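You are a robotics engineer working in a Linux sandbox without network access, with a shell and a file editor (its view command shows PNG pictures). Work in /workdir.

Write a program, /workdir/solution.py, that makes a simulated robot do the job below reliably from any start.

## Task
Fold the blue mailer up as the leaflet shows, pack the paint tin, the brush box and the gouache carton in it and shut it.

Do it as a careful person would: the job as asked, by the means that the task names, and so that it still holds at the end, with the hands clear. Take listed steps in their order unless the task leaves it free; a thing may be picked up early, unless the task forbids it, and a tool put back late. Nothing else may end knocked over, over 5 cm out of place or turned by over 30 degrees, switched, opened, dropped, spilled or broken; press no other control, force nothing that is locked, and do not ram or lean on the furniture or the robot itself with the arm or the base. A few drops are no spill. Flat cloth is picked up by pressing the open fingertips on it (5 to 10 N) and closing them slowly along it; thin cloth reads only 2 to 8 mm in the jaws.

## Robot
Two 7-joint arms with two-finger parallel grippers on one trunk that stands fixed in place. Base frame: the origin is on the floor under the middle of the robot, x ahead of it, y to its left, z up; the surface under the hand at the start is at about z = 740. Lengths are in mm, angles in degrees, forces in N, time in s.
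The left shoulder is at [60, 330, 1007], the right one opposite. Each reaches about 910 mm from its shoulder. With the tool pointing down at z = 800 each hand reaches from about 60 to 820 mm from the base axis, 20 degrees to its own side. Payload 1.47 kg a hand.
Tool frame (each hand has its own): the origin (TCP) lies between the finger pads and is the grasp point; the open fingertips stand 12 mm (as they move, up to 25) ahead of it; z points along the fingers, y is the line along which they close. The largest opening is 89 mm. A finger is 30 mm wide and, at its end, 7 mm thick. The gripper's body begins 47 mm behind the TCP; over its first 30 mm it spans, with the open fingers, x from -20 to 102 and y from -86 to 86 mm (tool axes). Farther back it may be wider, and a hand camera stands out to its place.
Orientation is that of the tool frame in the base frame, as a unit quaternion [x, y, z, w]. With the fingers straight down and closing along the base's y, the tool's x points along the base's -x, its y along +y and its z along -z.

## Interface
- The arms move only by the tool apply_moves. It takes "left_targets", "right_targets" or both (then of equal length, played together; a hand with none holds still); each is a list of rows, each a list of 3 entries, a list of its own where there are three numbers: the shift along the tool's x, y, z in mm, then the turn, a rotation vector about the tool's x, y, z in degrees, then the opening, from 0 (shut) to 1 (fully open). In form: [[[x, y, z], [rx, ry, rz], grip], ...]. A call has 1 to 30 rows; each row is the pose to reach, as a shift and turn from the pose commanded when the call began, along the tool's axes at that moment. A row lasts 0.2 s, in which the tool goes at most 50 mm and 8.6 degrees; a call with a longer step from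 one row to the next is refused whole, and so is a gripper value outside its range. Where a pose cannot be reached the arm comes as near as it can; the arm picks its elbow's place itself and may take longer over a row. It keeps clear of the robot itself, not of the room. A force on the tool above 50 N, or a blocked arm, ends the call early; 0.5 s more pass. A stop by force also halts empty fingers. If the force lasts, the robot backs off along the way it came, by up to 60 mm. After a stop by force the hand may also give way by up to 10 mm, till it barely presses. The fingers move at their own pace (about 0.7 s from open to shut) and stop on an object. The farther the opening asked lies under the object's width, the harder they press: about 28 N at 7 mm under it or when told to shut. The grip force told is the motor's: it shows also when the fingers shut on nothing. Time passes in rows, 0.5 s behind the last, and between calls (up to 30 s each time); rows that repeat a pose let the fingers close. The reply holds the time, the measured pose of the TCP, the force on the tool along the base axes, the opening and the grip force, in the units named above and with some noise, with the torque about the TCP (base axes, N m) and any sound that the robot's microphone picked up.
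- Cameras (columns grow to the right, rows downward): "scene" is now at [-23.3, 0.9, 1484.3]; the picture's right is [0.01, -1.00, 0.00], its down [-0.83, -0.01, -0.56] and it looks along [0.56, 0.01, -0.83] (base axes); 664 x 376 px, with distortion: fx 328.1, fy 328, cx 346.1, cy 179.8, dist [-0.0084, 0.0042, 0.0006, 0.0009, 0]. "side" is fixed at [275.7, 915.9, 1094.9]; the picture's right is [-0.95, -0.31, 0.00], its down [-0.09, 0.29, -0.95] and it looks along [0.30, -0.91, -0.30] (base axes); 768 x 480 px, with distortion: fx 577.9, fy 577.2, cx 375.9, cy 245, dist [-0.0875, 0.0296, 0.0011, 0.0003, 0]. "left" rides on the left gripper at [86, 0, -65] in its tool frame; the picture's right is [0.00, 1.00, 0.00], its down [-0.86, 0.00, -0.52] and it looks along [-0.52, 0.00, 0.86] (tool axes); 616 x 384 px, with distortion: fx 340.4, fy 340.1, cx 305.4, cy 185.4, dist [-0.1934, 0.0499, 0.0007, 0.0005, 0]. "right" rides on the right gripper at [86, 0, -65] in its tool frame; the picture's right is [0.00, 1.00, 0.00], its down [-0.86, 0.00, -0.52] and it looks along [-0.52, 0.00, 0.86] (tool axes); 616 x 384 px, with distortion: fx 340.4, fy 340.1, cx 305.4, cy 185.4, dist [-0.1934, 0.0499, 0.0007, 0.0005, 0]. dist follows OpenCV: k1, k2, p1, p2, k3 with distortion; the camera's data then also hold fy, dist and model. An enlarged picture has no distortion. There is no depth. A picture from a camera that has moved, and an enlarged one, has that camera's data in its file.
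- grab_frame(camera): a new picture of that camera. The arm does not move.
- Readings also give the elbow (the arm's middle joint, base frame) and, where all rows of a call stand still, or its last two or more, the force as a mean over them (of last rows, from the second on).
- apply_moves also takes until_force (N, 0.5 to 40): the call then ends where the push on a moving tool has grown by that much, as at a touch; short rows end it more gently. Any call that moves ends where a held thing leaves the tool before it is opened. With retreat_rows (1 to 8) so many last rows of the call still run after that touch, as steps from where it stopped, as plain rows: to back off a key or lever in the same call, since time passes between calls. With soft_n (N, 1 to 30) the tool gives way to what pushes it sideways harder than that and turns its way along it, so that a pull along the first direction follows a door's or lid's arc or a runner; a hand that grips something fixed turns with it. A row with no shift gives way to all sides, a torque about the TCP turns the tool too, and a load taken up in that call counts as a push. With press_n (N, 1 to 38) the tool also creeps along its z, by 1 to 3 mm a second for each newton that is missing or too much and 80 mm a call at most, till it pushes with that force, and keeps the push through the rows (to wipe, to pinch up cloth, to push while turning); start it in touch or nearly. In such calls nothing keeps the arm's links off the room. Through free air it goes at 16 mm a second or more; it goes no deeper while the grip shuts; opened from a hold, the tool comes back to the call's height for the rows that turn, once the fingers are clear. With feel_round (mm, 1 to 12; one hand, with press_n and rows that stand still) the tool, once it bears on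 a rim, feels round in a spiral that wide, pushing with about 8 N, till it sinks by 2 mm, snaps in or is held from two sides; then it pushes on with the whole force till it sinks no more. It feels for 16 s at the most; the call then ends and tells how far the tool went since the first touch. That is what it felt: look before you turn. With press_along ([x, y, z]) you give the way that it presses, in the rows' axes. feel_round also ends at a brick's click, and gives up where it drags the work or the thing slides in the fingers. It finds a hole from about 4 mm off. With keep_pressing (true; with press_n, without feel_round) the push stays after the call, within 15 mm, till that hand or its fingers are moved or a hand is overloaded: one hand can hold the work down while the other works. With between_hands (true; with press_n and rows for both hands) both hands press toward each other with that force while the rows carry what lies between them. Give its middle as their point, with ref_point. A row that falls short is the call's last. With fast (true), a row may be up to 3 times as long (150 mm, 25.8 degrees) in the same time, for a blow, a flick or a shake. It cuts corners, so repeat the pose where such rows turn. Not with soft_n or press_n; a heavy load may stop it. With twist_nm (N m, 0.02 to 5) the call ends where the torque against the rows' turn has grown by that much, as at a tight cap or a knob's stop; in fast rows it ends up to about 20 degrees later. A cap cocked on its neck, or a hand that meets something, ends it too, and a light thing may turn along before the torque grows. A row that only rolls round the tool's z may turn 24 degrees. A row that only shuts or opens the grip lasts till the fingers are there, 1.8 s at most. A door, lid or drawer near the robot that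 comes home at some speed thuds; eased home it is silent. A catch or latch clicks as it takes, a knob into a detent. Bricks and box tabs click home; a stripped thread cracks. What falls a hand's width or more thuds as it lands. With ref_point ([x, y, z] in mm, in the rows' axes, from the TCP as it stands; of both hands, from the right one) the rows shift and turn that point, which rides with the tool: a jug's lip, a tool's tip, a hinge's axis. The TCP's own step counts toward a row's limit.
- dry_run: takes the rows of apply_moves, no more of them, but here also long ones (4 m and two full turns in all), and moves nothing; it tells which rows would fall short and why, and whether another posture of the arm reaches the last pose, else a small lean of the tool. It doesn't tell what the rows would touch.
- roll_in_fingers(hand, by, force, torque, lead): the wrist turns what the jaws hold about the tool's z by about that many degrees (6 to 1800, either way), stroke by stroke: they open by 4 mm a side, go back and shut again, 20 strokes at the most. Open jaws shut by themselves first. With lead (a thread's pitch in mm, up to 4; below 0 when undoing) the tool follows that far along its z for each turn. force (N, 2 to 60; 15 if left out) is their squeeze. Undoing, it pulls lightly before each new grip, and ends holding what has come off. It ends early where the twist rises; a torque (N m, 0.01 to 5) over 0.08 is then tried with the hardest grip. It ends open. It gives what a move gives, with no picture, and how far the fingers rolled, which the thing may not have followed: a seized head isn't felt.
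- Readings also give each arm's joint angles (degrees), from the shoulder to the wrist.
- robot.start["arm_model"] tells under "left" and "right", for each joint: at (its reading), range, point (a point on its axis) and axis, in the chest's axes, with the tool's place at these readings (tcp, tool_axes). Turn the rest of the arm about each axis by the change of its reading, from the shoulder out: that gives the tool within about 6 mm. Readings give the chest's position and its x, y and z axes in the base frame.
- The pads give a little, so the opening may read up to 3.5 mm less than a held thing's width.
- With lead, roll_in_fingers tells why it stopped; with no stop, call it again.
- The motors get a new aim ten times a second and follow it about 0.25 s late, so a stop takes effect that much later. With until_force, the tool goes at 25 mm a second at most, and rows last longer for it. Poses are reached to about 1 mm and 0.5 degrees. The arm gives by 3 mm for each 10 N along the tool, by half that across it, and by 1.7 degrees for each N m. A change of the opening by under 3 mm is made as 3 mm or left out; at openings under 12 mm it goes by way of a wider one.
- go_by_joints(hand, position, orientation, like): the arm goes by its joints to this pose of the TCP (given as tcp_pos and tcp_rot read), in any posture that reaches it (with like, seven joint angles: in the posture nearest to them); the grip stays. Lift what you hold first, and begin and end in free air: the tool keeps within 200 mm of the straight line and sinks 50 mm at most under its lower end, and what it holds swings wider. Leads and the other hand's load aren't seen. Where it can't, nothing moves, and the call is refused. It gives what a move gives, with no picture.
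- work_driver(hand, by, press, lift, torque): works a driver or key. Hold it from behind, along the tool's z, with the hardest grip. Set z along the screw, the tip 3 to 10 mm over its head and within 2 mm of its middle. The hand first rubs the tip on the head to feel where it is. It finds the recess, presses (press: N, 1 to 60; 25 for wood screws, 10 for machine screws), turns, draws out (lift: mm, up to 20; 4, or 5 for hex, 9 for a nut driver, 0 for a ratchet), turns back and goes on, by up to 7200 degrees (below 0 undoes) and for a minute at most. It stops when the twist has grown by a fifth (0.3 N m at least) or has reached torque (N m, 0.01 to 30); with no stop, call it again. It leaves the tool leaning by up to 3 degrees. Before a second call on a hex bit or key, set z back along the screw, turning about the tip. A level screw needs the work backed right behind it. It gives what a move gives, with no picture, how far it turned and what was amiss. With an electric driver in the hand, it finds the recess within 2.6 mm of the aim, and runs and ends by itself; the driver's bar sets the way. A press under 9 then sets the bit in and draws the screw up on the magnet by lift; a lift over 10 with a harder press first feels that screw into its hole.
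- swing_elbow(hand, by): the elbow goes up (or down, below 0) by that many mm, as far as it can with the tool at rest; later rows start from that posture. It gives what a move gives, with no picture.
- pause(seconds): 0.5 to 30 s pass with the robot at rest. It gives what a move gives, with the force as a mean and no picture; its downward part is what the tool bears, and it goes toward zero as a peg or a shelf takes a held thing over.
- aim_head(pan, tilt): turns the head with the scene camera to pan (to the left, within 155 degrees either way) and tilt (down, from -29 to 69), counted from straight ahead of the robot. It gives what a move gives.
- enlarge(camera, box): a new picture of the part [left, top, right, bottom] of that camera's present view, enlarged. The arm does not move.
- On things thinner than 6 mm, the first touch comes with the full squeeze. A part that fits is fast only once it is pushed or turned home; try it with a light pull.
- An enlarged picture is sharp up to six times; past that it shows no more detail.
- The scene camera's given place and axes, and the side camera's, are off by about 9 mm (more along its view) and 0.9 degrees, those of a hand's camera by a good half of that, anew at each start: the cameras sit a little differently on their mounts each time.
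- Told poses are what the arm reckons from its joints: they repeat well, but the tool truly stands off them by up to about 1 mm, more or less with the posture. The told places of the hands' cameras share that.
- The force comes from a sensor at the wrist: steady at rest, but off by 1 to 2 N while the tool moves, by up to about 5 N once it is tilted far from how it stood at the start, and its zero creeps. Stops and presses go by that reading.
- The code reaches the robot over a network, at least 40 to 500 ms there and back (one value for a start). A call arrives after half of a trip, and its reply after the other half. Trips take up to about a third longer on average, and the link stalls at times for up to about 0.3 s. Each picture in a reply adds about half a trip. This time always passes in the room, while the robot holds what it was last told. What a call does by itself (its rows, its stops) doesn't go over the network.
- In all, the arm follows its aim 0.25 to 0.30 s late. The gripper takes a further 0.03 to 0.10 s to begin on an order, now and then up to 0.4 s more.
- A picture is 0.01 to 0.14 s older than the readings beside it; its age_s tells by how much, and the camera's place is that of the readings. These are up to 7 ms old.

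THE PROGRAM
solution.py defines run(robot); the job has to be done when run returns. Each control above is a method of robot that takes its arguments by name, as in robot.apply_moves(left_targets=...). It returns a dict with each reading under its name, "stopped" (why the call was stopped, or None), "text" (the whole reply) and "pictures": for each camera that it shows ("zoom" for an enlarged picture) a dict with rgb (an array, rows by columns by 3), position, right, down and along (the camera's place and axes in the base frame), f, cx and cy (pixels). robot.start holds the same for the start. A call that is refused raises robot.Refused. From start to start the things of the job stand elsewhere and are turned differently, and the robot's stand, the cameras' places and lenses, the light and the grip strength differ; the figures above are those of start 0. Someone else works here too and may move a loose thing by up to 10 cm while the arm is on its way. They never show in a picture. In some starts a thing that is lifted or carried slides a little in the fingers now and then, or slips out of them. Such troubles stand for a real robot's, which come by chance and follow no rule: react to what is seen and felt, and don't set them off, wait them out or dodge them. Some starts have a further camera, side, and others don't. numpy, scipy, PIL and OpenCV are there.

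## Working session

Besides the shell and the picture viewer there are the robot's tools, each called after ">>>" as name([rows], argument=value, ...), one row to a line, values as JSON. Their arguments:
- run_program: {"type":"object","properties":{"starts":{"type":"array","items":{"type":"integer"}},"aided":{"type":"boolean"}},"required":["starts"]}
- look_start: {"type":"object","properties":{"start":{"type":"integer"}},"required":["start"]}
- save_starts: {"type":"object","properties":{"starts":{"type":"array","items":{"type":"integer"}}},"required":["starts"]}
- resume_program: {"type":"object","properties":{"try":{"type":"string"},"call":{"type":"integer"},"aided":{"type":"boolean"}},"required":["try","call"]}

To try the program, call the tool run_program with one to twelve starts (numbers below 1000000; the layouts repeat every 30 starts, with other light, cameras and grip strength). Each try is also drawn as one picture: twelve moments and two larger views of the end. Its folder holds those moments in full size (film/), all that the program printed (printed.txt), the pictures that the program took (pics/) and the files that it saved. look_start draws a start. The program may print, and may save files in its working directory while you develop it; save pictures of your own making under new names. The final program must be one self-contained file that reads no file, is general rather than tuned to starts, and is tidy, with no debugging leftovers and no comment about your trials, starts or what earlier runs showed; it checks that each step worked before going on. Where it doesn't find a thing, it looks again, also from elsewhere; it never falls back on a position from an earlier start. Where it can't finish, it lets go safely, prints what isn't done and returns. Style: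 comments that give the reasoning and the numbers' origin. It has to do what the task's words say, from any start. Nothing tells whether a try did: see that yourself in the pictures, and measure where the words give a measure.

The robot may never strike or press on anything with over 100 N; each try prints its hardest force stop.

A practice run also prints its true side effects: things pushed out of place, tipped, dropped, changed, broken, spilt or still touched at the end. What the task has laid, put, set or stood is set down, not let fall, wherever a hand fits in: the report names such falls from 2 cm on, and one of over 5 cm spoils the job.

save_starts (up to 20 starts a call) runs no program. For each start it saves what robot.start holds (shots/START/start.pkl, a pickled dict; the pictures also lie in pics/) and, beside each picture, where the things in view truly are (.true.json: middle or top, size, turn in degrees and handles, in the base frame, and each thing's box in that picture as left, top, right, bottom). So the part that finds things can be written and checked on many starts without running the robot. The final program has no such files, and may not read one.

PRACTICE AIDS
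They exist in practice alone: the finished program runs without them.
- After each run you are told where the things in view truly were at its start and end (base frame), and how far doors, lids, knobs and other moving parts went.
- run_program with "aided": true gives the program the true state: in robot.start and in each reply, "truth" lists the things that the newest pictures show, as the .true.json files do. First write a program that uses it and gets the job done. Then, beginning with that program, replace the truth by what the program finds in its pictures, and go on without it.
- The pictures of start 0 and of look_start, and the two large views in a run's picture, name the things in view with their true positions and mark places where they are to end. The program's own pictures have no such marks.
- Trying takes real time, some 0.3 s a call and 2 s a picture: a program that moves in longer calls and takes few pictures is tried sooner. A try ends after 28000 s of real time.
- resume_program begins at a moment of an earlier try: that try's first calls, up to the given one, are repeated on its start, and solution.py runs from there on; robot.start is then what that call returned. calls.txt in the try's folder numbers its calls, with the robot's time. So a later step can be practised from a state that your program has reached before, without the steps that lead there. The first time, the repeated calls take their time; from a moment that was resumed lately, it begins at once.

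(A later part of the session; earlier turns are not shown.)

View /workdir/runs/081_start8/film.png

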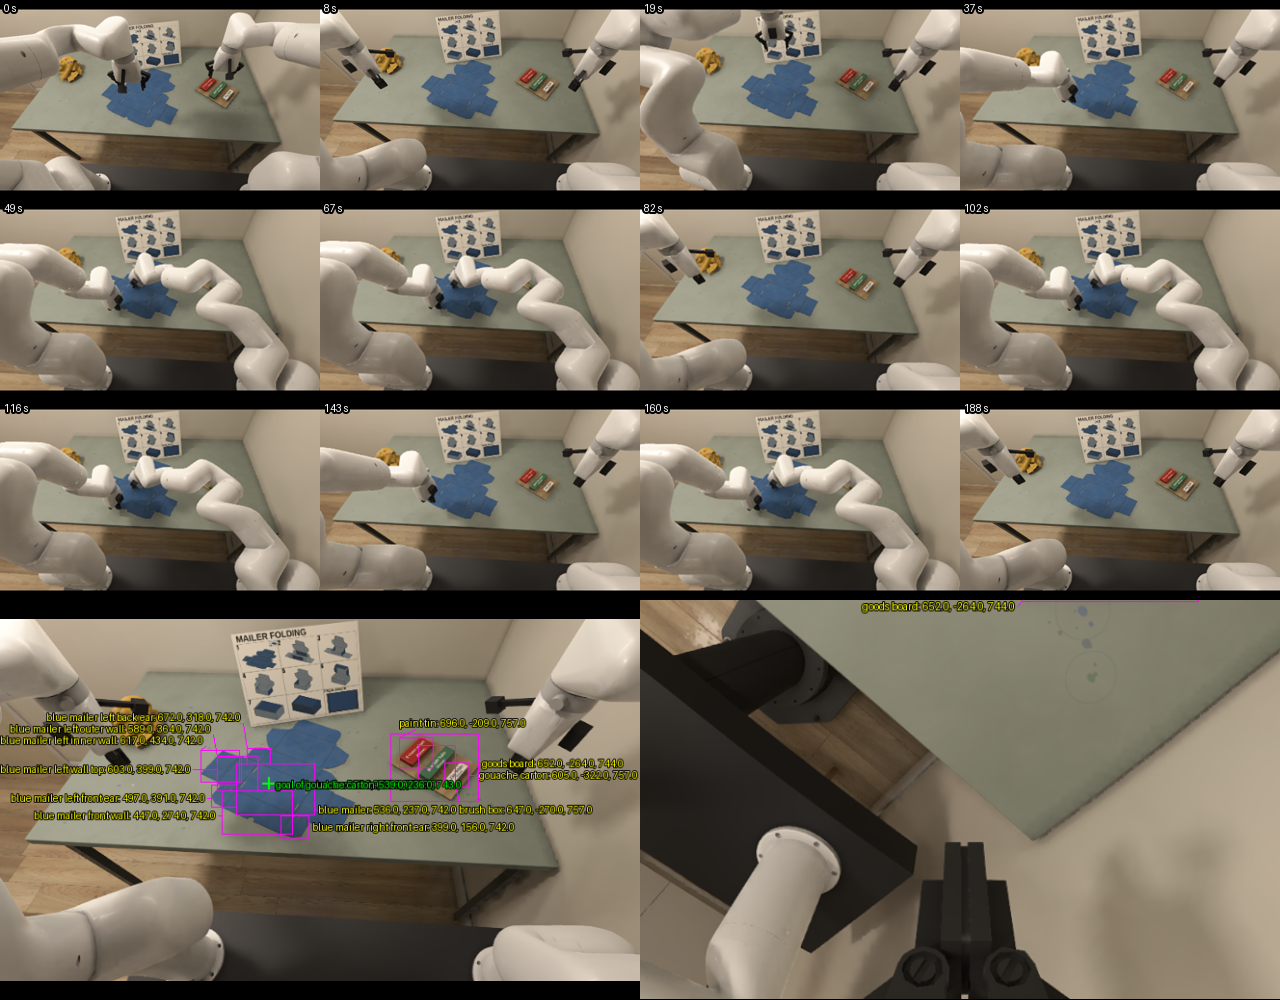

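```bash
cd /workdir; ls; wc -l src/*; cat src/1_rig.py
```

```text
__pycache__
dev
pics
runs
shots
solution.py
src
start0
view
  467 src/1_rig.py
  142 src/2_bodies.py
  374 src/3_sight.py
  265 src/4_job.py
  376 src/5_fold.py
  395 src/6_pack.py
 2019 total
"""Fold a die-cut mailer, pack three goods in it and shut it, with two arms.

The mailer weighs under a newton and its creases are far stiffer than its grip on the table, so
one hand always holds it while the other folds.  Folded card springs back: a crease keeps about
0.63 of (fold - 8 degrees) after some seconds, so every panel is folded well past its place.

A jointed model of the mailer is fitted to the pictures before and after each step.  The fit says
where to go and whether the step worked; a step that did not is tried again.

Lengths are in mm, angles in degrees, forces in N.
"""
import itertools
import math
import re
from collections import namedtuple
from functools import partial

import cv2
import numpy as np
from scipy.spatial.transform import Rotation
from scipy.stats import theilslopes


class Trouble(Exception):
    """A step did not go as meant; the hands let go and it may be tried again."""


class Refusal(Trouble):
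    """The robot refused a call, and nothing has moved."""


# ---------------------------------------------------------------------------------- geometry

TABLE = 740.0
UP = np.array([0.0, 0.0, 1.0])
DOWN = -UP
LEFT, RIGHT = -1, 1                  # a side is also the sign of the mailer's u on that side
HAND = {LEFT: "left", RIGHT: "right"}

FULL = 88.8                          # the largest opening, as it reads
TIP = 24.0                           # shut fingertips stand this far ahead of the TCP
PAD = 6.3                            # a fingertip's thickness
PAD_HALF = 15.0                      # and half its width

# A pose of a hand: the TCP, the tool's axes as columns, the opening.  None leaves a part as it is.
Pose = namedtuple("Pose", "p R gap")
STAY = Pose(None, None, None)


def sin(angle):
    return math.sin(math.radians(angle))


def cos(angle):
    return math.cos(math.radians(angle))


def vec(*parts):
    return np.array(parts, float)


def unit(v):
    return np.asarray(v, float) / np.linalg.norm(v)


def turned(axis, angle):
    return Rotation.from_rotvec(unit(axis) * math.radians(angle)).as_matrix()


def turn_of(R):
    """The rotation vector of R, in degrees."""
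    return np.degrees(Rotation.from_matrix(R).as_rotvec())


def first(items):
    return items[0]


def wrap(angle, period=360):
    return (angle + period / 2) % period - period / 2


def tip_ahead(gap):
    """How far the fingertips stand ahead of the TCP: they swing on links 55 mm long."""
    return math.sqrt(55 ** 2 - (gap / 2 - 8.9) ** 2) - 30


def jaws(gap):
    return Pose(None, None, gap)


def wait(seconds):
    return [STAY] * round(seconds / 0.2)


def shifted(pose, by):
    return pose._replace(p=pose.p + by)


def drawn_back(pose, by):
    return shifted(pose, -by * pose.R[:, 2])


def steps_between(a, b, step, turn):
    """How many rows it takes from pose a to pose b."""
    swing = np.linalg.norm(turn_of(a.R.T @ b.R))
    return max(1, math.ceil(max(np.linalg.norm(b.p - a.p) / step, swing / turn) - 1e-6))


def between(a, b, count):
    """Poses on the straight way from a (left out) to b, all with b's opening."""
    swing = Rotation.from_matrix(a.R.T @ b.R).as_rotvec()
    return [Pose(a.p + (b.p - a.p) * t, a.R @ Rotation.from_rotvec(swing * t).as_matrix(), b.gap)
            for t in np.arange(1, count + 1) / count]


class Place:
    """A frame on the table.  For the mailer, u runs to its right, v to its back and w up."""

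    def __init__(self, x, y, yaw):
        self.x, self.y, self.yaw = float(x), float(y), float(yaw)
        self.origin = vec(x, y, TABLE)
        self.R = turned(UP, yaw)

    def world(self, points):
        return self.origin + np.asarray(points, float) @ self.R.T

    def local(self, points):
        return (np.asarray(points, float) - self.origin) @ self.R

    def pose(self, at, z, x, gap=None, spot=(0, 0, TIP)):
        """The hand with its z and x axes along these, and the given spot of the tool at a point."""
        z = unit(z)
        x = unit(x - z * (z @ x))
        R = self.R @ np.column_stack([x, np.cross(z, x), z])
        return Pose(self.world(at) - R @ spot, R, gap)

    def apart(self, other):
        """The distance and the turn to another place."""
        return vec(math.hypot(other.x - self.x, other.y - self.y), abs(wrap(other.yaw - self.yaw)))


BASE = Place(0, 0, 0)


# -------------------------------------------------------------------------------------- arms

Plan = namedtuple("Plan", "score postures")

WRIST_LEVER = 200.0      # weighs a radian of turn against mm of shift in the inverse kinematics


class Arm:
    """One arm's kinematics, to choose postures and to foresee where the links will be."""

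    def __init__(self, model, chest, chest_axes):
        axes = np.array(chest_axes, float)
        self.at = np.array(model["at"], float)
        self.low, self.high = np.array(model["range"], float).T
        self.points = chest + np.array(model["point"]) @ axes
        self.axes = np.array([unit(a) for a in model["axis"]]) @ axes
        self.tcp = chest + np.array(model["tcp"]) @ axes
        self.tool = (np.array(model["tool_axes"]) @ axes).T
        # A wall runs along the table's right end.  Till that is seen, the arm's y stays above
        # this bound, which is about where its own shoulder ends.
        self.bound = -445.0

    def forward(self, q):
        """The TCP, the tool's axes, and a point on and the direction of each joint's axis."""
        turns = Rotation.from_rotvec(self.axes * np.radians(q - self.at)[:, None]).as_matrix()
        R, t = np.eye(3), np.zeros(3)
        points, axes = np.empty((7, 3)), np.empty((7, 3))
        for i, turn in enumerate(turns):
            points[i], axes[i] = R @ self.points[i] + t, R @ self.axes[i]
            t = t + R @ (self.points[i] - turn @ self.points[i])
            R = R @ turn
        return R @ self.tcp + t, R @ self.tool, points, axes

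    def reach(self, pose, q, fresh=False):
        """The posture for a pose by least joint motion from q, as the robot does it in rows.

        A fresh search keeps q's swing of the elbow (joint 3) and stays within the joints' ranges.
        """
        for _ in range(50 if fresh else 15):
            p, R, points, axes = self.forward(q)
            error = np.r_[pose.p - p, WRIST_LEVER * np.radians(turn_of(pose.R @ R.T))]
            if np.linalg.norm(error) < 0.5:
                return q
            J = np.vstack([np.cross(axes, p - points).T, WRIST_LEVER * axes.T])
            if fresh:
                J[:, 2] = 0
            step = np.degrees(J.T @ np.linalg.solve(J @ J.T + 30 * np.eye(6), error))
            q = q + step * min(1, 25 / np.abs(step).max())
            if fresh:
                q = np.clip(np.r_[q[:6], wrap(q[6])], self.low, self.high)
        return None

    def follow(self, q, way):
        """The postures along a way that begins at posture q, or None if it is out of reach."""
        postures = [q]
        for a, b in zip(way, way[1:]):
            for pose in between(a, b, steps_between(a, b, 50, 15)):
                postures.append(self.reach(pose, postures[-1]))
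                if postures[-1] is None:
                    return None
        return np.array(postures)

    def rate(self, postures, other=None, gap=0):
        """The room left in the joints, in degrees (20 at best), less a price for odd postures and
        for coming near the wall or the other arm's balls."""
        room = min(np.minimum(postures - self.low, self.high - postures).min(),
                   postures[:, 3].min() - 25)              # a straight elbow has no reach left
        room = min(room, 8 + room / 3, 20)
        bodies = [self.balls(q, gap) for q in postures]
        apart = 99 if other is None else min(clearance(balls, other) for balls in bodies[::-2])
        swing = np.abs(postures[:, 2]).max()
        return (room - max(0, swing - 15) / 7 - max(0, 15 - apart) / 1.5 - 2 * max(0, 3 - apart)
                - max(0, 5 - min(map(self.wall_room, bodies))))

    def wall_room(self, balls):
        return (balls[:, 1] - balls[:, 3]).min() - self.bound

    def plan(self, way, other=None):
        """The best postures for a way; the score is below zero if there are no good ones."""
        toward = way[0].p - self.points[0]
        heading = math.degrees(math.atan2(toward[1], toward[0])) * self.axes[0][2]
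        best, gap = Plan(-99, None), max(pose.gap or 0 for pose in way)
        for swing in (0, 25, -25, 50, -50):
            found = []
            for roll in (0, 90, -90):
                q = self.reach(way[0], vec(heading, 10, swing, 100, roll, 70, 0), fresh=True)
                if q is None or any(np.abs(q - known).max() < 10 for known in found):
                    continue
                found.append(q)
                postures = self.follow(q, way)
                if postures is not None:
                    best = max(best, Plan(self.rate(postures, other, gap), postures), key=first)
            if best.score > 15 - abs(swing) / 10:
                break
        return best

    def balls(self, q, gap):
        """Balls (x, y, z, radius) that cover the arm and hand; the sizes are off its pictures."""
        p, R, at, axes = self.forward(q)
        bend = at[4] - axes[4] * 342.5 * np.sign(axes[4] @ (at[4] - at[3]))
        links = ((at[0], at[2], 62), (at[3] - 40 * axes[3], at[3] + 40 * axes[3], 62),
                 (at[3], bend, 58), (bend, at[4], 52),
                 (at[4] - 40 * axes[5], at[4] + 40 * axes[5], 52), (at[6] - 110 * R[:, 2], at[6], 46))
        balls = [(*point, radius) for a, b, radius in links
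                 for point in np.linspace(a, b, round(np.linalg.norm(b - a) / 40) + 1)]
        hand = [(0, 0, -120, 42), (-36, 0, -100, 28), (86, 0, -65, 25), (55, 0, -85, 22)]
        for s in (-1, 1):
            hand += [(0, 18 * s, -80, 38), (0, (36 + 0.36 * gap) * s, -48, 22),
                     (0, (gap / 2 + 8) * s, -18, 20), (0, (gap / 2 + 2) * s, tip_ahead(gap) - 14, 17)]
        return np.array(balls + [(*(p + R @ ball[:3]), ball[3]) for ball in hand])


def clearance(balls, others):
    """The least gap between two sets of balls."""
    distance = np.linalg.norm(balls[:, None, :3] - others[None, :, :3], axis=2)
    return (distance - balls[:, None, 3] - others[None, :, 3]).min()


# Where the hands wait: high up, beside the work and out of the head camera's view of it.
PARK = {LEFT: BASE.pose((390, 500, 260), DOWN, vec(1, -1, 0)),
        RIGHT: BASE.pose((400, -320, 280), DOWN, vec(1, 1, 0))}


class Rig:
    """The robot's controls in terms of poses in the base frame."""

    def __init__(self, robot):
        self.robot = robot
        self.now = start = robot.start
        self.arms = {side: Arm(start["arm_model"][hand], np.array(start["chest position"]),
                               start["chest axes"]) for side, hand in HAND.items()}
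        self.told = {side: self.measured(side) for side in HAND}
        self.holds = {}                        # side: the opening under which the thing is lost
        self.clicks = 0
        self.things = list                     # gives a set of balls for each thing to keep off

    def call(self, control, **arguments):
        try:
            reply = getattr(self.robot, control)(**arguments)
        except self.robot.Refused as refusal:
            raise Refusal(f"{control} was refused: {refusal}") from None
        self.now = {**self.now, **reply}       # a reply with only a picture has no readings
        self.clicks += sum(line.count("click") for line in reply["text"].splitlines()
                           if line.startswith("heard"))
        return reply

    def read(self, side, name):
        return np.array(self.now[f"{HAND[side]}_{name}"], float)

    def opening(self, side):
        return float(self.read(side, "opening"))

    def measured(self, side):
        R = Rotation.from_quat(self.read(side, "tcp_rot")).as_matrix()
        return Pose(self.read(side, "tcp_pos"), R, min(self.opening(side), FULL))

    def spot(self, side, spot=(0, 0, TIP)):
        pose = self.measured(side)
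        return pose.p + pose.R @ spot

    def balls(self, side):
        return self.arms[side].balls(self.read(side, "joint angles"), self.opening(side))

    def move(self, ways, step=40, turn=8, **options):
        """Play a way (a list of poses) for one hand or both; the n-th poses are reached together.

        step and turn are the mm and degrees per row.  Returns whether until_force ended it.
        """
        rows = {side: [self.told[side]] for side in ways}
        for i in range(max(map(len, ways.values()))):
            goals = {}
            for side, way in ways.items():
                goal = way[i] if i < len(way) else STAY
                goals[side] = Pose(*(old if new is None else new
                                     for old, new in zip(rows[side][-1], goal)))
            count = max(steps_between(rows[side][-1], goals[side], step, turn) for side in ways)
            for side in ways:
                rows[side] += between(rows[side][-1], goals[side], count)
        for begin in range(1, len(rows[side]), 30):
            stop = self.play({side: rows[side][begin:begin + 30] for side in ways}, options)
            if "as much as was asked" in stop:
                return True
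            if "left the tool" in stop:
                # A panel that springs off the fingers is reported like this too.  Nothing that
                # was held is lost (play has seen to that), so go on from the same row.
                row = begin + int(re.search(r"row (\d+)", stop).group(1)) - 1
                return self.move({side: rows[side][row:] or [STAY] for side in ways},
                                 step, turn, **options)
            if stop:
                raise Trouble(stop)
        return False

    def play(self, batch, options):
        """One call of apply_moves; returns why it stopped, or an empty text."""
        targets = {}
        for side, poses in batch.items():
            p, R, _ = self.told[side]
            targets[HAND[side] + "_targets"] = [
                [(R.T @ (pose.p - p)).tolist(), turn_of(R.T @ pose.R).tolist(), pose.gap / FULL]
                for pose in poses]
        reply = self.call("apply_moves", **targets, **options)
        stop = reply["stopped"] or ""
        short = "hand out of reach" in reply["text"]
        for side, poses in batch.items():
            self.told[side] = poses[-1]
            if stop or short:
                self.told[side] = self.measured(side)._replace(gap=poses[-1].gap)
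        if short:
            raise Trouble("a pose was out of reach")
        for side, least in list(self.holds.items()):
            if self.opening(side) < least:
                del self.holds[side]
                raise Trouble(f"the {HAND[side]} hand lost what it held")
        return stop

    def go(self, side, *way, **options):
        return self.move({side: way}, **options)

    def grip(self, side, what, width, gap=0):
        """Close on a thing of that width; a row of its own lasts till the fingers press."""
        self.go(side, jaws(gap))
        if not width - 1.6 - width / 10 < self.opening(side) < width + 3:
            raise Trouble(f"the {HAND[side]} hand did not get {what} "
                          f"(it reads {self.opening(side):.1f} mm)")
        self.holds[side] = max(width - 3.5, 1.2)

    def release(self, side, gap):
        self.holds.pop(side, None)
        self.go(side, jaws(gap))

    def touch(self, side, pose, force=2):
        """Feel toward a pose that lies beyond a surface."""
        if not self.go(side, pose, step=1.5, until_force=force):
            raise Trouble(f"the {HAND[side]} hand felt nothing where it should")

    def exert(self, forces):
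        """Shift hands that point down and touch something, till their sensors read these forces.

        An arm gives by 0.3 mm a newton along the fingers, and by about 1 mm across them.
        """
        for _ in range(6):
            missing = {side: force - self.read(side, "force") for side, force in forces.items()}
            if max(np.linalg.norm(error) for error in missing.values()) < 3:
                return
            self.move({side: [shifted(self.told[side], -np.clip(error * (0.6, 0.6, 0.3), -6, 6)), STAY, STAY]
                       for side, error in missing.items()}, step=3)

    def pause(self, seconds):
        self.call("pause", seconds=seconds)

    def plan(self, side, way, other=None):
        return self.arms[side].plan(way, self.balls(-side) if other is None else other)

    def fly(self, side, *way, other=None):
        """Go by joints to the first pose of a way, in the posture that suits all of the way."""
        plan = self.plan(side, way, other)
        if plan.score < -15:
            raise Trouble(f"the {HAND[side]} arm cannot reach there")
        for route in self.routes(side, plan.postures[0], way[0]):
            for leg, (q, pose) in enumerate(route):
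                try:
                    self.call("go_by_joints", hand=HAND[side], position=pose.p.tolist(),
                              orientation=Rotation.from_matrix(pose.R).as_quat().tolist(), like=q.tolist())
                except Refusal:
                    if leg:                      # the other routes do not begin here
                        raise
                    break
                self.told[side] = pose._replace(gap=self.told[side].gap)
                if self.now["stopped"]:
                    self.told[side] = self.measured(side)._replace(gap=self.told[side].gap)
                    raise Trouble(self.now["stopped"])
            else:
                return
        raise Trouble(f"the {HAND[side]} arm found no way")

    def routes(self, side, goal, pose):
        """The clearest ways by joints to a posture, the short ones first.

        Joints move in step, so the hand swings wide; where that would brush something, the way
        leads over a higher pose above its start or end, or over the parking place, or the joints
        that roll and those that bend take turns.
        """
        arm, gap = self.arms[side], self.opening(side)
        here = self.read(side, "joint angles")
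        obstacles = [balls for balls in self.things() + [self.balls(-side)] if len(balls)]

        def room(q):
            balls = arm.balls(q, gap)
            over_table = (balls[:, 2] - balls[:, 3]).min() - TABLE - 25      # goods are 25 high
            return [over_table, 20 + 3 * arm.wall_room(balls)] + [clearance(balls, thing) for thing in obstacles]

        def above(q, low):
            high = shifted(low, UP * max(TABLE + 300 - low.p[2], 0))
            postures = arm.follow(q, [low, high])
            if postures is None or arm.rate(postures) < -10 or high.p[2] < low.p[2] + 30:
                return []
            return [(postures[-1], high)]

        def halfway(moved):
            q = np.where(moved, goal, here)
            return [(q, Pose(*arm.forward(q)[:2], None))]

        rise, fall = above(here, self.measured(side)), above(goal, pose)
        rolls = np.arange(7) % 2 == 0
        park = [(arm.plan([PARK[side]]).postures[0], PARK[side])]
        wanted = np.minimum(np.minimum(room(here), room(goal)), 20) - 3
        rated = []
        for via in ([], rise, fall, rise + fall, halfway(rolls), halfway(~rolls), park, rise + park + fall):
            route = via + [(goal, pose)]
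            corners = [here] + [q for q, _ in route]
            spare = min((room(q) - wanted).min() for a, b in zip(corners, corners[1:])
                        for q in np.linspace(a, b, int(np.abs(b - a).max() / 6) + 3))
            rated.append((min(spare, 0), route))
        rated.sort(key=first, reverse=True)
        return [route for spare, route in rated if spare > rated[0][0] - 8]

    def parked(self, side):
        return np.linalg.norm(self.told[side].p - PARK[side].p) < 5

    def park(self, side):
        if not self.parked(side):
            self.fly(side, PARK[side])
```

```bash
cd /workdir; cat src/2_bodies.py src/3_sight.py
```

```text
# -------------------------------------------------------------------- the mailer and the goods
# All sizes were measured on rectified pictures of the flat die-cut and of the goods.

CARD = 3.0
MID = CARD / 2           # the creases lie in the middle of the card
HALF_U, HALF_V = 102.5, 61.5     # from the middle of the base to its creases
WALL = 68.5              # the height of the front and back walls
EAR_U = 99.3             # the ears' creases
LID = 117.0              # the lid's depth
WING_U = 91.7            # the creases of the lid's wings
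RIM = 72.5               # the top of a locked side wall


def die_cut():
    """name: (parent, a point of its crease, the way out from the crease, its flat outline)."""
    def whole(half):
        return half + [(-u, v) for u, v in half[::-1]]

    cut = {
        "base": (None, None, None, whole([(102.5, -61.5), (102.5, 61.5)])),
        "front": ("base", (0, -HALF_V), (0, -1),
                  whole([(0.1, -119), (8, -122.3), (11, -130), (100, -130), (100, -61.5)])),
        "back": ("base", (0, HALF_V), (0, 1), whole([(100, 61.5), (100, 130)])),
        "lid": ("back", (0, HALF_V + WALL), (0, 1), whole([(92.3, 130), (92.3, 247)])),
        "flap": ("lid", (0, HALF_V + WALL + LID), (0, 1),
                 whole([(86.5, 247), (86.5, 291), (81.5, 303.5), (69, 309)]))}
    ear = [(99.3, 64.3), (153, 64.8), (156.2, 68), (156.2, 112.7), (131.7, 125.6), (99.3, 127.7)]
    wing = [(91.7, 132), (99.5, 133), (109.5, 137), (123.5, 147), (133.5, 158), (150.5, 183),
            (150.5, 220.4), (91.7, 241)]
    for side, hand in HAND.items():
        for name, parent, u, outline in (
                ("front ear", "front", EAR_U, [(u, -v) for u, v in ear]),
                ("back ear", "back", EAR_U, ear),
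                ("wing", "lid", WING_U, wing),
                ("outer wall", "base", HALF_U, [(102.5, -62.3), (172, -62.3), (172, 62.3), (102.5, 62.3)]),
                ("wall top", f"{hand} outer wall", 172, [(172, -58.8), (178.7, -58.5), (178.7, 58.5), (172, 58.8)]),
                ("inner wall", f"{hand} wall top", 178.7, [(178.7, -58.5), (244.5, -55), (244.5, 55), (178.7, 58.5)])):
            cut[f"{hand} {name}"] = (parent, (side * u, 0), (side, 0), [(side * u, v) for u, v in outline])
    return cut


def ring(corners, spacing):
    """Points round an outline, anticlockwise and at most that far apart."""
    corners = np.array(corners, float)
    if cv2.contourArea(corners.astype(np.float32), oriented=True) < 0:
        corners = corners[::-1]
    return np.vstack([np.linspace(a, b, math.ceil(np.linalg.norm(b - a) / spacing), endpoint=False)
                      for a, b in zip(corners, np.roll(corners, -1, axis=0))])


def at_height(points, w):
    return np.column_stack([points, np.full(len(points), w)])


class Body:
    """Something to be found in pictures: a colour, and faces that depend on named values."""

    def __init__(self, **values):
        self.values = values

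    def __getitem__(self, name):
        return self.values[name]

    def but(self, changes):
        """A copy with some values changed."""
        copy = object.__new__(type(self))
        copy.__dict__ = {**self.__dict__, "values": {**self.values, **changes}}
        return copy

    @property
    def place(self):
        return Place(self["x"], self["y"], self["yaw"])

    def at(self, place):
        return self.but(dict(x=place.x, y=place.y, yaw=place.yaw))


class Mailer(Body):
    """Stiff panels joined by creases.  A panel's value is its fold, toward the inside."""

    colour = "blue"
    CUT = die_cut()
    CREASES = [name for name in CUT if name != "base"]
    RINGS = {name: ring(panel[3], 9) for name, panel in CUT.items()}

    def __init__(self, x, y, yaw):
        super().__init__(x=x, y=y, yaw=yaw, **dict.fromkeys(self.CREASES, 0.0))

    def panels(self):
        """name: (R, t) that carry the flat panel to where it is."""
        place = self.place
        found = {"base": (place.R, place.origin)}
        for name, (parent, point, out, _) in self.CUT.items():
            if parent:
                R, t = found[parent]
                fold, crease = turned(vec(out[1], -out[0], 0), self[name]), vec(*point, MID)
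                found[name] = (R @ fold, t + R @ (crease - fold @ crease))
        return found

    def faces(self, names=CUT):
        """Both faces of each panel, anticlockwise as seen from outside; the cut edges are brown."""
        return [face @ R.T + t for name, (R, t) in self.panels().items() if name in names
                for face in (at_height(self.RINGS[name], CARD), at_height(self.RINGS[name][::-1], 0))]

    def outline(self):
        return np.vstack([face[::2] for face in self.faces()[::2]])

    def balls(self):
        middles = [face.mean(axis=0) for face in self.faces()[::2]]
        return at_height(np.vstack([self.outline(), middles]), 5)

    @property
    def slope(self):
        """The lid's direction: 0 is straight back, 90 upright and 180 shut."""
        return self["back"] + self["lid"]


class Good(Body):
    """A flat block.  z is the height of its middle, and sides tells whether more than its top
    shows its colour.  Rounded edges make it look smaller all round."""

    def __init__(self, name, colour, length, width, height, rounding=0.3):
        super().__init__(x=0.0, y=0.0, yaw=0.0, z=TABLE + height / 2, sides=colour != "white")
        self.name, self.colour = name, colour
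        self.length, self.width, self.height = length, width, height
        self.shape = []
        half = vec(length, width, height) / 2 - rounding
        for axis in (2, 0, 1):
            i, j = (axis + 1) % 3, (axis + 2) % 3
            flat = ring([(-half[i], -half[j]), (half[i], -half[j]), (half[i], half[j]), (-half[i], half[j])], 5)
            for sign in (1, -1):
                self.shape.append(np.roll(at_height(flat[::sign], sign * half[axis]), i, axis=1))

    @property
    def middle(self):
        return vec(self["x"], self["y"], self["z"])

    def faces(self):
        R = turned(UP, self["yaw"])
        return [face @ R.T + self.middle for face in self.shape[:6 if self["sides"] else 1]]


# ------------------------------------------------------------------------------------- sight

def tint(rgb, colour):
    """How much of a colour there is: as an amount that mixes linearly at edges, and as a share.

    rgb is relative to the table's colour, which takes out the light and the camera's cast.  The
    share does not depend on shade; it is about 1 on the thing and about 0 elsewhere.
    """
    r, g, b = cv2.split(rgb)
    level = (r + g + b) / 3 + 0.03
    if colour == "white":
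        # Paper is a sixth brighter than the table and lacks its green.
        amount = np.minimum(np.minimum(r, g), b)
        return amount, amount + np.clip(4 * ((r + b) / 2 - g) / level, 0, 0.25)
    amount, none, full = {"blue": (b - r, 0.1, 0.55), "red": (r - g, 0.25, 0.8),
                          "green": (g - (r + b) / 2, 0.04, 0.22)}[colour]
    return amount, np.clip((amount / level - none) / (full - none), 0, 1)


def sample(image, pixels, outside=0):
    pixels = pixels.astype(np.float32)
    return cv2.remap(image, pixels[..., 0], pixels[..., 1], cv2.INTER_LINEAR,
                     borderMode=cv2.BORDER_CONSTANT, borderValue=outside)


def table_grid(x, y, cell, z=TABLE):
    """A level grid of points over these ranges; rows run along x."""
    xs, ys = np.meshgrid(np.arange(*x, cell), np.arange(*y, cell), indexing="ij")
    return np.dstack([xs, ys, np.full(xs.shape, z)])


class View:
    """A picture with its camera, and with what the robot itself hides in it marked."""

    def __init__(self, camera, picture, mount, robot_balls):
        self.camera = camera
        self.raw = picture["rgb"].astype(np.float32)
        self.told = (np.array(picture["position"], float),
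                     np.column_stack([picture["right"], picture["down"], picture["along"]]))
        self.focal = vec(picture["f"], picture.get("fy", picture["f"]))
        self.centre = vec(picture["cx"], picture["cy"])
        self.lens = np.array(picture.get("dist", np.zeros(5)), float)
        self.remount(mount)
        rows, columns = self.raw.shape[:2]
        pixels = np.dstack(np.meshgrid(np.arange(1.5, columns, 4), np.arange(1.5, rows, 4)))
        flat = cv2.undistortPoints(((pixels - self.centre) / self.focal).reshape(-1, 1, 2), np.eye(3), self.lens)
        rays = at_height(flat[:, 0], 1).reshape(*pixels.shape[:2], 3) @ self.axes.T
        self.rays = rays / np.linalg.norm(rays, axis=2)[..., None]       # those of every fourth pixel
        self.open = np.pad(np.ones((rows - 6, columns - 6), np.float32), 3)       # 0 where unseen
        offsets = robot_balls[:, :3] - self.position
        tangent = (offsets ** 2).sum(axis=1) - (robot_balls[:, 3] + 3) ** 2
        apart = tangent > 25 ** 2                     # leaves out the camera's own bracket
        self.ignore((self.rays @ offsets[apart].T > np.sqrt(tangent[apart])).any(axis=2))
        self.balance(vec(1, 1, 1))

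    def ignore(self, rays):
        """Mark the parts of the picture that these rays pass as unseen."""
        self.open = self.open * cv2.resize(1 - rays.astype(np.float32), self.open.shape[::-1])

    def on_table(self):
        """Where the rays meet the plane of the table."""
        return self.position + self.rays * (TABLE - self.position[2]) / np.minimum(self.rays[..., 2:], -0.1)

    def remount(self, mount):
        """Correct the told camera by a shift and a turn along its own axes."""
        position, axes = self.told
        self.position = position + axes @ mount[:3]
        self.axes = axes @ Rotation.from_rotvec(np.radians(mount[3:])).as_matrix()

    def balance(self, table_colour):
        self.rgb = cv2.GaussianBlur(self.raw, (0, 0), 0.7) / table_colour.astype(np.float32)
        self.tints = {}

    def table_colour(self):
        """The commonest hue on the table top is the table's own."""
        pixels = self.project(table_grid((400, 850), (-450, 550), 6))
        smooth = cv2.GaussianBlur(self.raw, (0, 0), 1.5)
        colours = sample(smooth, pixels)[sample(self.open, pixels) > 0.99] + 1
        r, g, b = np.log(colours).T
        hue = np.column_stack([(b - r) / 3, g - (r + b) / 2])
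        # Whatever the cast, the blue card and the goods are far more colourful than the table.
        pale = (np.abs(hue[:, 0] + 0.05) < 0.13) & (np.abs(hue[:, 1] - 0.05) < 0.08)
        middle = np.median(hue[pale], axis=0)
        for reach in (0.06, 0.04, 0.03):
            near = np.linalg.norm(hue - middle, axis=1) < reach
            middle = hue[near].mean(axis=0)
        return np.median(colours[near], axis=0)

    def tint(self, colour):
        if colour not in self.tints:
            self.tints[colour] = tint(self.rgb, colour)
        return self.tints[colour]

    def depth(self, points):
        return np.maximum((points - self.position) @ self.axes[:, 2], 20)

    def project(self, points):
        xy = ((points - self.position) @ self.axes[:, :2]) / self.depth(points)[..., None]
        xy = np.clip(xy, -2.5, 2.5)
        x, y = xy[..., 0], xy[..., 1]
        k1, k2, p1, p2, k3 = self.lens
        r2 = x * x + y * y
        radial = 1 + r2 * (k1 + r2 * (k2 + r2 * k3))
        bent = np.stack([x * radial + 2 * p1 * x * y + p2 * (r2 + 2 * x * x),
                         y * radial + 2 * p2 * x * y + p1 * (r2 + 2 * y * y)], axis=-1)
        return self.centre + self.focal * bent

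    def shown(self, faces):
        """The indices of the faces turned to the camera."""
        found = []
        for i, face in enumerate(faces):
            n = len(face) // 3
            if np.cross(face[n] - face[0], face[2 * n] - face[0]) @ (self.position - face[0]) > 0:
                found.append(i)
        return found

    def silhouette(self, faces):
        mask = np.zeros(self.open.shape, np.uint8)
        for i in self.shown(faces):
            cv2.fillPoly(mask, [np.round(self.project(faces[i]) * 8).astype(np.int32)], 1, shift=3)
        return mask

    def hide(self, faces):
        """Mark what lies behind these faces as unseen."""
        self.open = self.open * (1 - cv2.dilate(self.silhouette(faces), np.ones((7, 7))))
        return self

    def rim(self, faces):
        """The pieces of the faces' outlines that bound the silhouette and are in plain view.

        Returns the indices of each piece's two ends among all points, and its outward normal.
        """
        firsts = np.cumsum([0] + [len(face) for face in faces])
        pairs = [np.column_stack([index, np.roll(index, -1)]) for index in
                 (np.arange(firsts[i], firsts[i + 1]) for i in self.shown(faces))]
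        pairs = np.vstack(pairs + [np.zeros((0, 2), int)])
        ends = self.project(np.vstack(faces))[pairs]
        middle, along = ends.mean(axis=1), ends[:, 1] - ends[:, 0]
        length = np.linalg.norm(along, axis=1)
        normal = along[:, ::-1] * (-1, 1) / np.maximum(length, 1e-6)[:, None]
        if not len(pairs):
            return pairs, normal
        mask = self.silhouette(faces).astype(np.float32)
        probe = middle[:, None] + normal[:, None] * vec(-3, 2, 4, 7)[:, None]
        inside = sample(mask, probe)
        keep = ((length > 1.5) & (inside[:, 0] > 0.5) & (inside[:, 1:].max(axis=1) < 0.5)
                & (sample(self.open, probe).min(axis=1) > 0.99))
        return pairs[keep], normal[keep]

    def edges(self, colour, pixels, normals, reach):
        """How far along each normal the colour ends, in pixels; NaN where it does not."""
        amount, share = self.tint(colour)
        offsets = np.arange(-reach - 3, reach + 3.1, 0.5)
        line = pixels[:, None] + normals[:, None] * offsets[:, None]
        aside = 1.5 * normals[:, None, ::-1] * (-1, 1)
        amount, share = (sum(sample(image, line + k * aside) for k in (-1, 0, 1)) / 3
                         for image in (amount, share))
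        fall = amount[:, 4:-8] - amount[:, 8:-4]
        sound = ((share[:, :-12] - share[:, 12:] > (0.1 if colour == "white" else 0.4))
                 & (sample(self.open, line)[:, 6:-6] > 0.99))
        offsets = offsets[6:-6]
        best = np.argmax(fall * sound * np.exp(-(offsets / reach) ** 2 / 2), axis=1)
        rows = np.arange(len(best))[:, None]
        near = np.clip(best[:, None] + np.arange(-3, 4), 0, len(offsets) - 1)
        weight = np.maximum(fall[rows, near] - fall[rows, best[:, None]] / 2, 0) + 1e-9
        found = (weight * offsets[near]).sum(axis=1) / weight.sum(axis=1)
        return np.where(sound[rows[:, 0], best] & (fall[rows[:, 0], best] > 0.02), found, np.nan)


Fit = namedtuple("Fit", "body support doubt")

NEAR, FAR, VERY_FAR = (4, 3, 2.5, 2.5), (12, 8, 5, 3, 2.5, 2.5), (25, 20, 12, 8, 5, 3, 2.5, 2.5)
MOUNT_SPREAD = vec(8, 8, 8, 0.8, 0.8, 0.8)      # how far a camera may sit off its told place


def fit(body, views, spread, reaches, mounts=None):
    """Move a body's outline onto the edges of its colour, by robust least squares.

    spread gives the values that may change, each with how far it is likely to be off.  reaches
    are the mm within which edges are sought, round by round.  With mounts, those cameras'
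    corrections are fitted too, in place.  The result tells the share of the outline that lies on
    an edge, and how uncertain each value is.
    """
    names, cameras = list(spread), list(mounts or ())
    scale = np.concatenate([[spread[name] for name in names]] + [MOUNT_SPREAD for _ in cameras])
    values = expected = np.concatenate([[body[name] for name in names]] + [mounts[camera] for camera in cameras])

    def pixels(values):
        faces = body.but(dict(zip(names, values))).faces()
        points = np.vstack(faces)
        for view in views:
            if view.camera in cameras:
                view.remount(values[len(names) + 6 * cameras.index(view.camera):][:6])
        return faces, points, [view.project(points) for view in views]

    for reach in reaches:
        nudged = [pixels(values + 0.01 * row)[2] for row in np.eye(len(values))]
        faces, points, now = pixels(values)
        slopes, misses = [np.zeros((0, len(values)))], [np.zeros(0)]
        for k, view in enumerate(views):
            pairs, normals = view.rim(faces)
            if len(pairs):
                middle = now[k][pairs].mean(axis=1)
                size = view.depth(points[pairs[:, 0]]) / view.focal[0]          # mm per pixel
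                found = view.edges(body.colour, middle, normals, max(3, round(reach / np.median(size))))
                moves = [((other[k][pairs].mean(axis=1) - middle) * normals).sum(axis=1) for other in nudged]
                misses.append(found * size)
                slopes.append(np.array(moves).T * size[:, None] / 0.01)
        slopes, misses = np.vstack(slopes), np.concatenate(misses)
        seen = ~np.isnan(misses)
        A, b, step = slopes[seen], misses[seen], np.zeros(len(values))
        for _ in range(4):
            # Neighbouring pieces share their errors, so each counts as good to 2 mm only.
            weight = (1 + ((b - A @ step) / (reach / 3)) ** 2) ** -2 / 2 ** 2
            normal = A.T @ (A * weight[:, None]) + np.diag(scale ** -2.0)
            step = np.linalg.solve(normal, A.T @ (weight * b) + (expected - values) / scale ** 2)
        values = values + step
    pixels(values)
    for i, camera in enumerate(cameras):
        mounts[camera] = values[len(names) + 6 * i:][:6]
    support = (np.abs(b - A @ step) < 1.8).sum() / max(len(misses), 20)
    doubt = dict(zip(names, np.sqrt(np.diag(np.linalg.inv(normal)))))
    return Fit(body.but(dict(zip(names, values))), support, doubt)


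def search(body, view, x, y, turns, allowed=None):
    """The place within these ranges, at one of these yaws, where the body's colour matches best.

    Picture and silhouette are both laid flat on the table, where a shift of the body is nearly a
    shift of its silhouette.  Returns the body there, and its contrast with the band round it.
    """
    small = isinstance(body, Good)
    cell, half = (2, 100) if small else (4, 480)
    z = body["z"] + body.height / 2 if small else TABLE
    pixels = view.project(table_grid((x[0] - half, x[1] + half), (y[0] - half, y[1] + half), cell, z))
    known = sample(view.open, pixels)
    share = sample(view.tint(body.colour)[1], pixels) * known
    stencil = view.project(table_grid((body["x"] - half, body["x"] + half),
                                      (body["y"] - half, body["y"] + half), cell, z))
    best = (-1, body)
    for yaw in turns:
        inner = sample(view.silhouette(body.but(dict(yaw=yaw)).faces()).astype(np.float32), stencil)
        band = cv2.dilate(inner, np.ones((9, 9))) - inner
        means = []
        for mask in (inner, band):
            count = cv2.matchTemplate(known, mask, cv2.TM_CCORR)
            means.append(cv2.matchTemplate(share, mask, cv2.TM_CCORR) / np.maximum(count, 1))
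            means.append(count / max(mask.sum(), 1))
        # What is mostly hidden must not win on the strength of a small part.
        score = (means[0] - means[2]) * np.minimum(1, 1.5 * np.minimum(means[1], means[3]))
        centres = table_grid((x[0], x[1] + 2 * cell), (y[0], y[1] + 2 * cell), cell)
        if allowed:
            score = score * allowed(centres[:score.shape[0], :score.shape[1]])
        i, j = np.unravel_index(np.argmax(score), score.shape)
        if score[i, j] > best[0]:
            best = (score[i, j], body.but(dict(x=centres[i, j, 0], y=centres[i, j, 1], yaw=float(yaw))))
    return best[1], best[0]


def cover(body, view):
    """The area within a body's silhouette that has its colour, less the area that has not (mm2)."""
    inside = view.silhouette(body.faces()) > 0
    size = view.depth(body.place.origin) / view.focal[0]
    return ((2 * view.tint(body.colour)[1][inside] - 1) * view.open[inside]).sum() * size ** 2


def scan(start, view, spread):
    """Try each of the spread's values over a wide range, for what covers most of the colour."""
    body, steps = start, np.linspace(-3, 3, 19)
    for name in list(spread) * 2:
        tries = [body.but({name: start[name] + spread[name] * step}) for step in steps]
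        body = tries[np.argmax([cover(other, view) for other in tries] - 40 * steps ** 2)]
    return body


class Room:
    """The table top from the head camera: where it ends, and what else stands on it."""

    CELL, X, Y = 5, (100, 1300), (-800, 1000)

    def __init__(self, views, box):
        self.grid = table_grid(self.X, self.Y, self.CELL)
        shown, bare, blue, card = np.zeros((4, *self.grid.shape[:2]), bool)
        for view in views:               # the arms hide other parts in each
            pixels = view.project(self.grid)
            r, g, b = cv2.split(np.log(sample(cv2.GaussianBlur(view.rgb, (0, 0), 1.2), pixels) + 0.01))
            seen = sample(view.open, pixels) > 0.99
            shown |= seen
            # Shadows shift the table's hue between blue and red, but leave its green.
            bare |= seen & (np.abs(b - r) < 0.25) & (np.abs(g - (r + b) / 2 - 0.01) < 0.037)
            blue |= seen & (sample(view.tint("blue")[1], pixels) > 0.3)
            card |= sample(view.silhouette(box.faces()).astype(np.float32), pixels) > 0
        bare = cv2.morphologyEx(bare.astype(np.uint8), cv2.MORPH_OPEN, np.ones((5, 5)))
        card = cv2.dilate(card.astype(np.uint8), np.ones((5, 5)))
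        # The leaflet has pictures of the mailer, which must not be taken for its parts.
        blue = cv2.morphologyEx(blue * (1 - (bare | card)), cv2.MORPH_OPEN, np.ones((2, 2)))
        self.blue = cv2.dilate(blue, np.ones((5, 5)))
        _, labels, sizes, _ = cv2.connectedComponentsWithStats(bare | card)
        top = bare * (labels == 1 + np.argmax(sizes[1:, cv2.CC_STAT_AREA]))
        table = cv2.fillConvexPoly(np.zeros_like(top), cv2.convexHull(cv2.findNonZero(top)), 1)
        # A table leg can pass for its top, so the near edge is the line that most columns agree on.
        columns = np.flatnonzero(top.sum(axis=0) > 40)
        slope, row = theilslopes(np.argmax((top | card)[:, columns], axis=0), columns, method="joint")[:2]
        table[np.arange(table.shape[0])[:, None] < row + slope * np.arange(table.shape[1])] = 0
        self.inside = self.CELL * (cv2.distanceTransform(table, cv2.DIST_L2, 5)
                                   - cv2.distanceTransform(1 - table, cv2.DIST_L2, 5))
        # Shadows on the wall can pass for table, so the nearer estimates of its right end count.
        self.right_end = self.Y[0] + self.CELL * np.percentile(np.argmax(table[65:130], axis=1), 75)
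        taken = shown & (self.inside > 20) & (bare == 0) & (card == 0)
        self.taken = cv2.morphologyEx(taken.astype(np.uint8), cv2.MORPH_OPEN, np.ones((7, 7)))
        self.free = self.CELL * (cv2.distanceTransform(1 - self.taken, cv2.DIST_L2, 5)
                                 - cv2.distanceTransform(self.taken, cv2.DIST_L2, 5))
        # One picture tells no heights: what hides the table's far edge is taken to be tall.
        count, labels = cv2.connectedComponents(self.taken)
        far = (self.inside < 30) & (self.grid[..., 0] > 800)
        tall = np.isin(labels, [label for label in range(1, count) if (far & (labels == label)).sum() > 40])
        self.low = (self.inside > 0) & (cv2.dilate(tall.astype(np.uint8), np.ones((9, 9))) == 0)
        points = self.grid[::8, ::8]
        self.balls = np.vstack([at_height(points[cells[::8, ::8] > 0] + UP * w, 30)
                                for cells, top in ((self.taken, 60), (tall, 420)) for w in range(0, top + 1, 60)])

    def lookup(self, image, points):
        cells = np.round((points[..., :2] - (self.X[0], self.Y[0])) / self.CELL).astype(int)
        cells = np.clip(cells, 0, np.array(image.shape) - 1)
        return image[cells[..., 0], cells[..., 1]]


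def viewpoint(target, azimuth, lean, distance):
    """The hand that shows its camera a target, from that side and leaning away by so much.

    The camera sits at (86, 0, -65) in the tool and looks 31 degrees inward.  The fingers fill the
    foot of its picture, so the target is put 12 degrees above the middle.
    """
    out = vec(cos(azimuth), sin(azimuth), 0)
    camera = target + distance * (out * sin(19 + lean) + UP * cos(19 + lean))
    return BASE.pose(BASE.local(camera), -out * sin(lean) - UP * cos(lean), out, None, (86, 0, -65))


class Eyes:
    """Takes pictures, with each camera's mounting error and colour cast taken out."""

    def __init__(self, rig):
        self.rig = rig
        self.mounts = {camera: np.zeros(6) for camera in ("scene", "left", "right")}
        self.colours = {}
        self.head = None                  # the head camera's whole view, to aim enlargements by

    def view(self, camera, picture):
        view = View(camera, picture, self.mounts[camera],
                    np.vstack([self.rig.balls(side) for side in HAND]))
        if camera not in self.colours:
            self.colours[camera] = view.table_colour()
        view.balance(self.colours[camera])
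        return view

    def grab(self, camera):
        view = self.view(camera, self.rig.call("grab_frame", camera=camera)["pictures"][camera])
        if camera == "scene":
            self.head = view
        return view

    def close_up(self, points, margin=45):
        """The head camera's view of these points, enlarged."""
        self.head.remount(self.mounts["scene"])
        pixels = self.head.project(points)
        size = vec(*self.head.raw.shape[1::-1])
        low, high = pixels.min(axis=0), pixels.max(axis=0)
        margin *= self.head.focal[0] / self.head.depth(points).mean()
        half = size * np.clip(((high - low + 2 * margin) / size).max(), 0.2, 0.99) / 2
        middle = np.clip((low + high) / 2, half, size - half)
        box = [int(c) for c in (*(middle - half), *(middle + half))]
        return self.view("scene", self.rig.call("enlarge", camera="scene", box=box)["pictures"]["zoom"])
```

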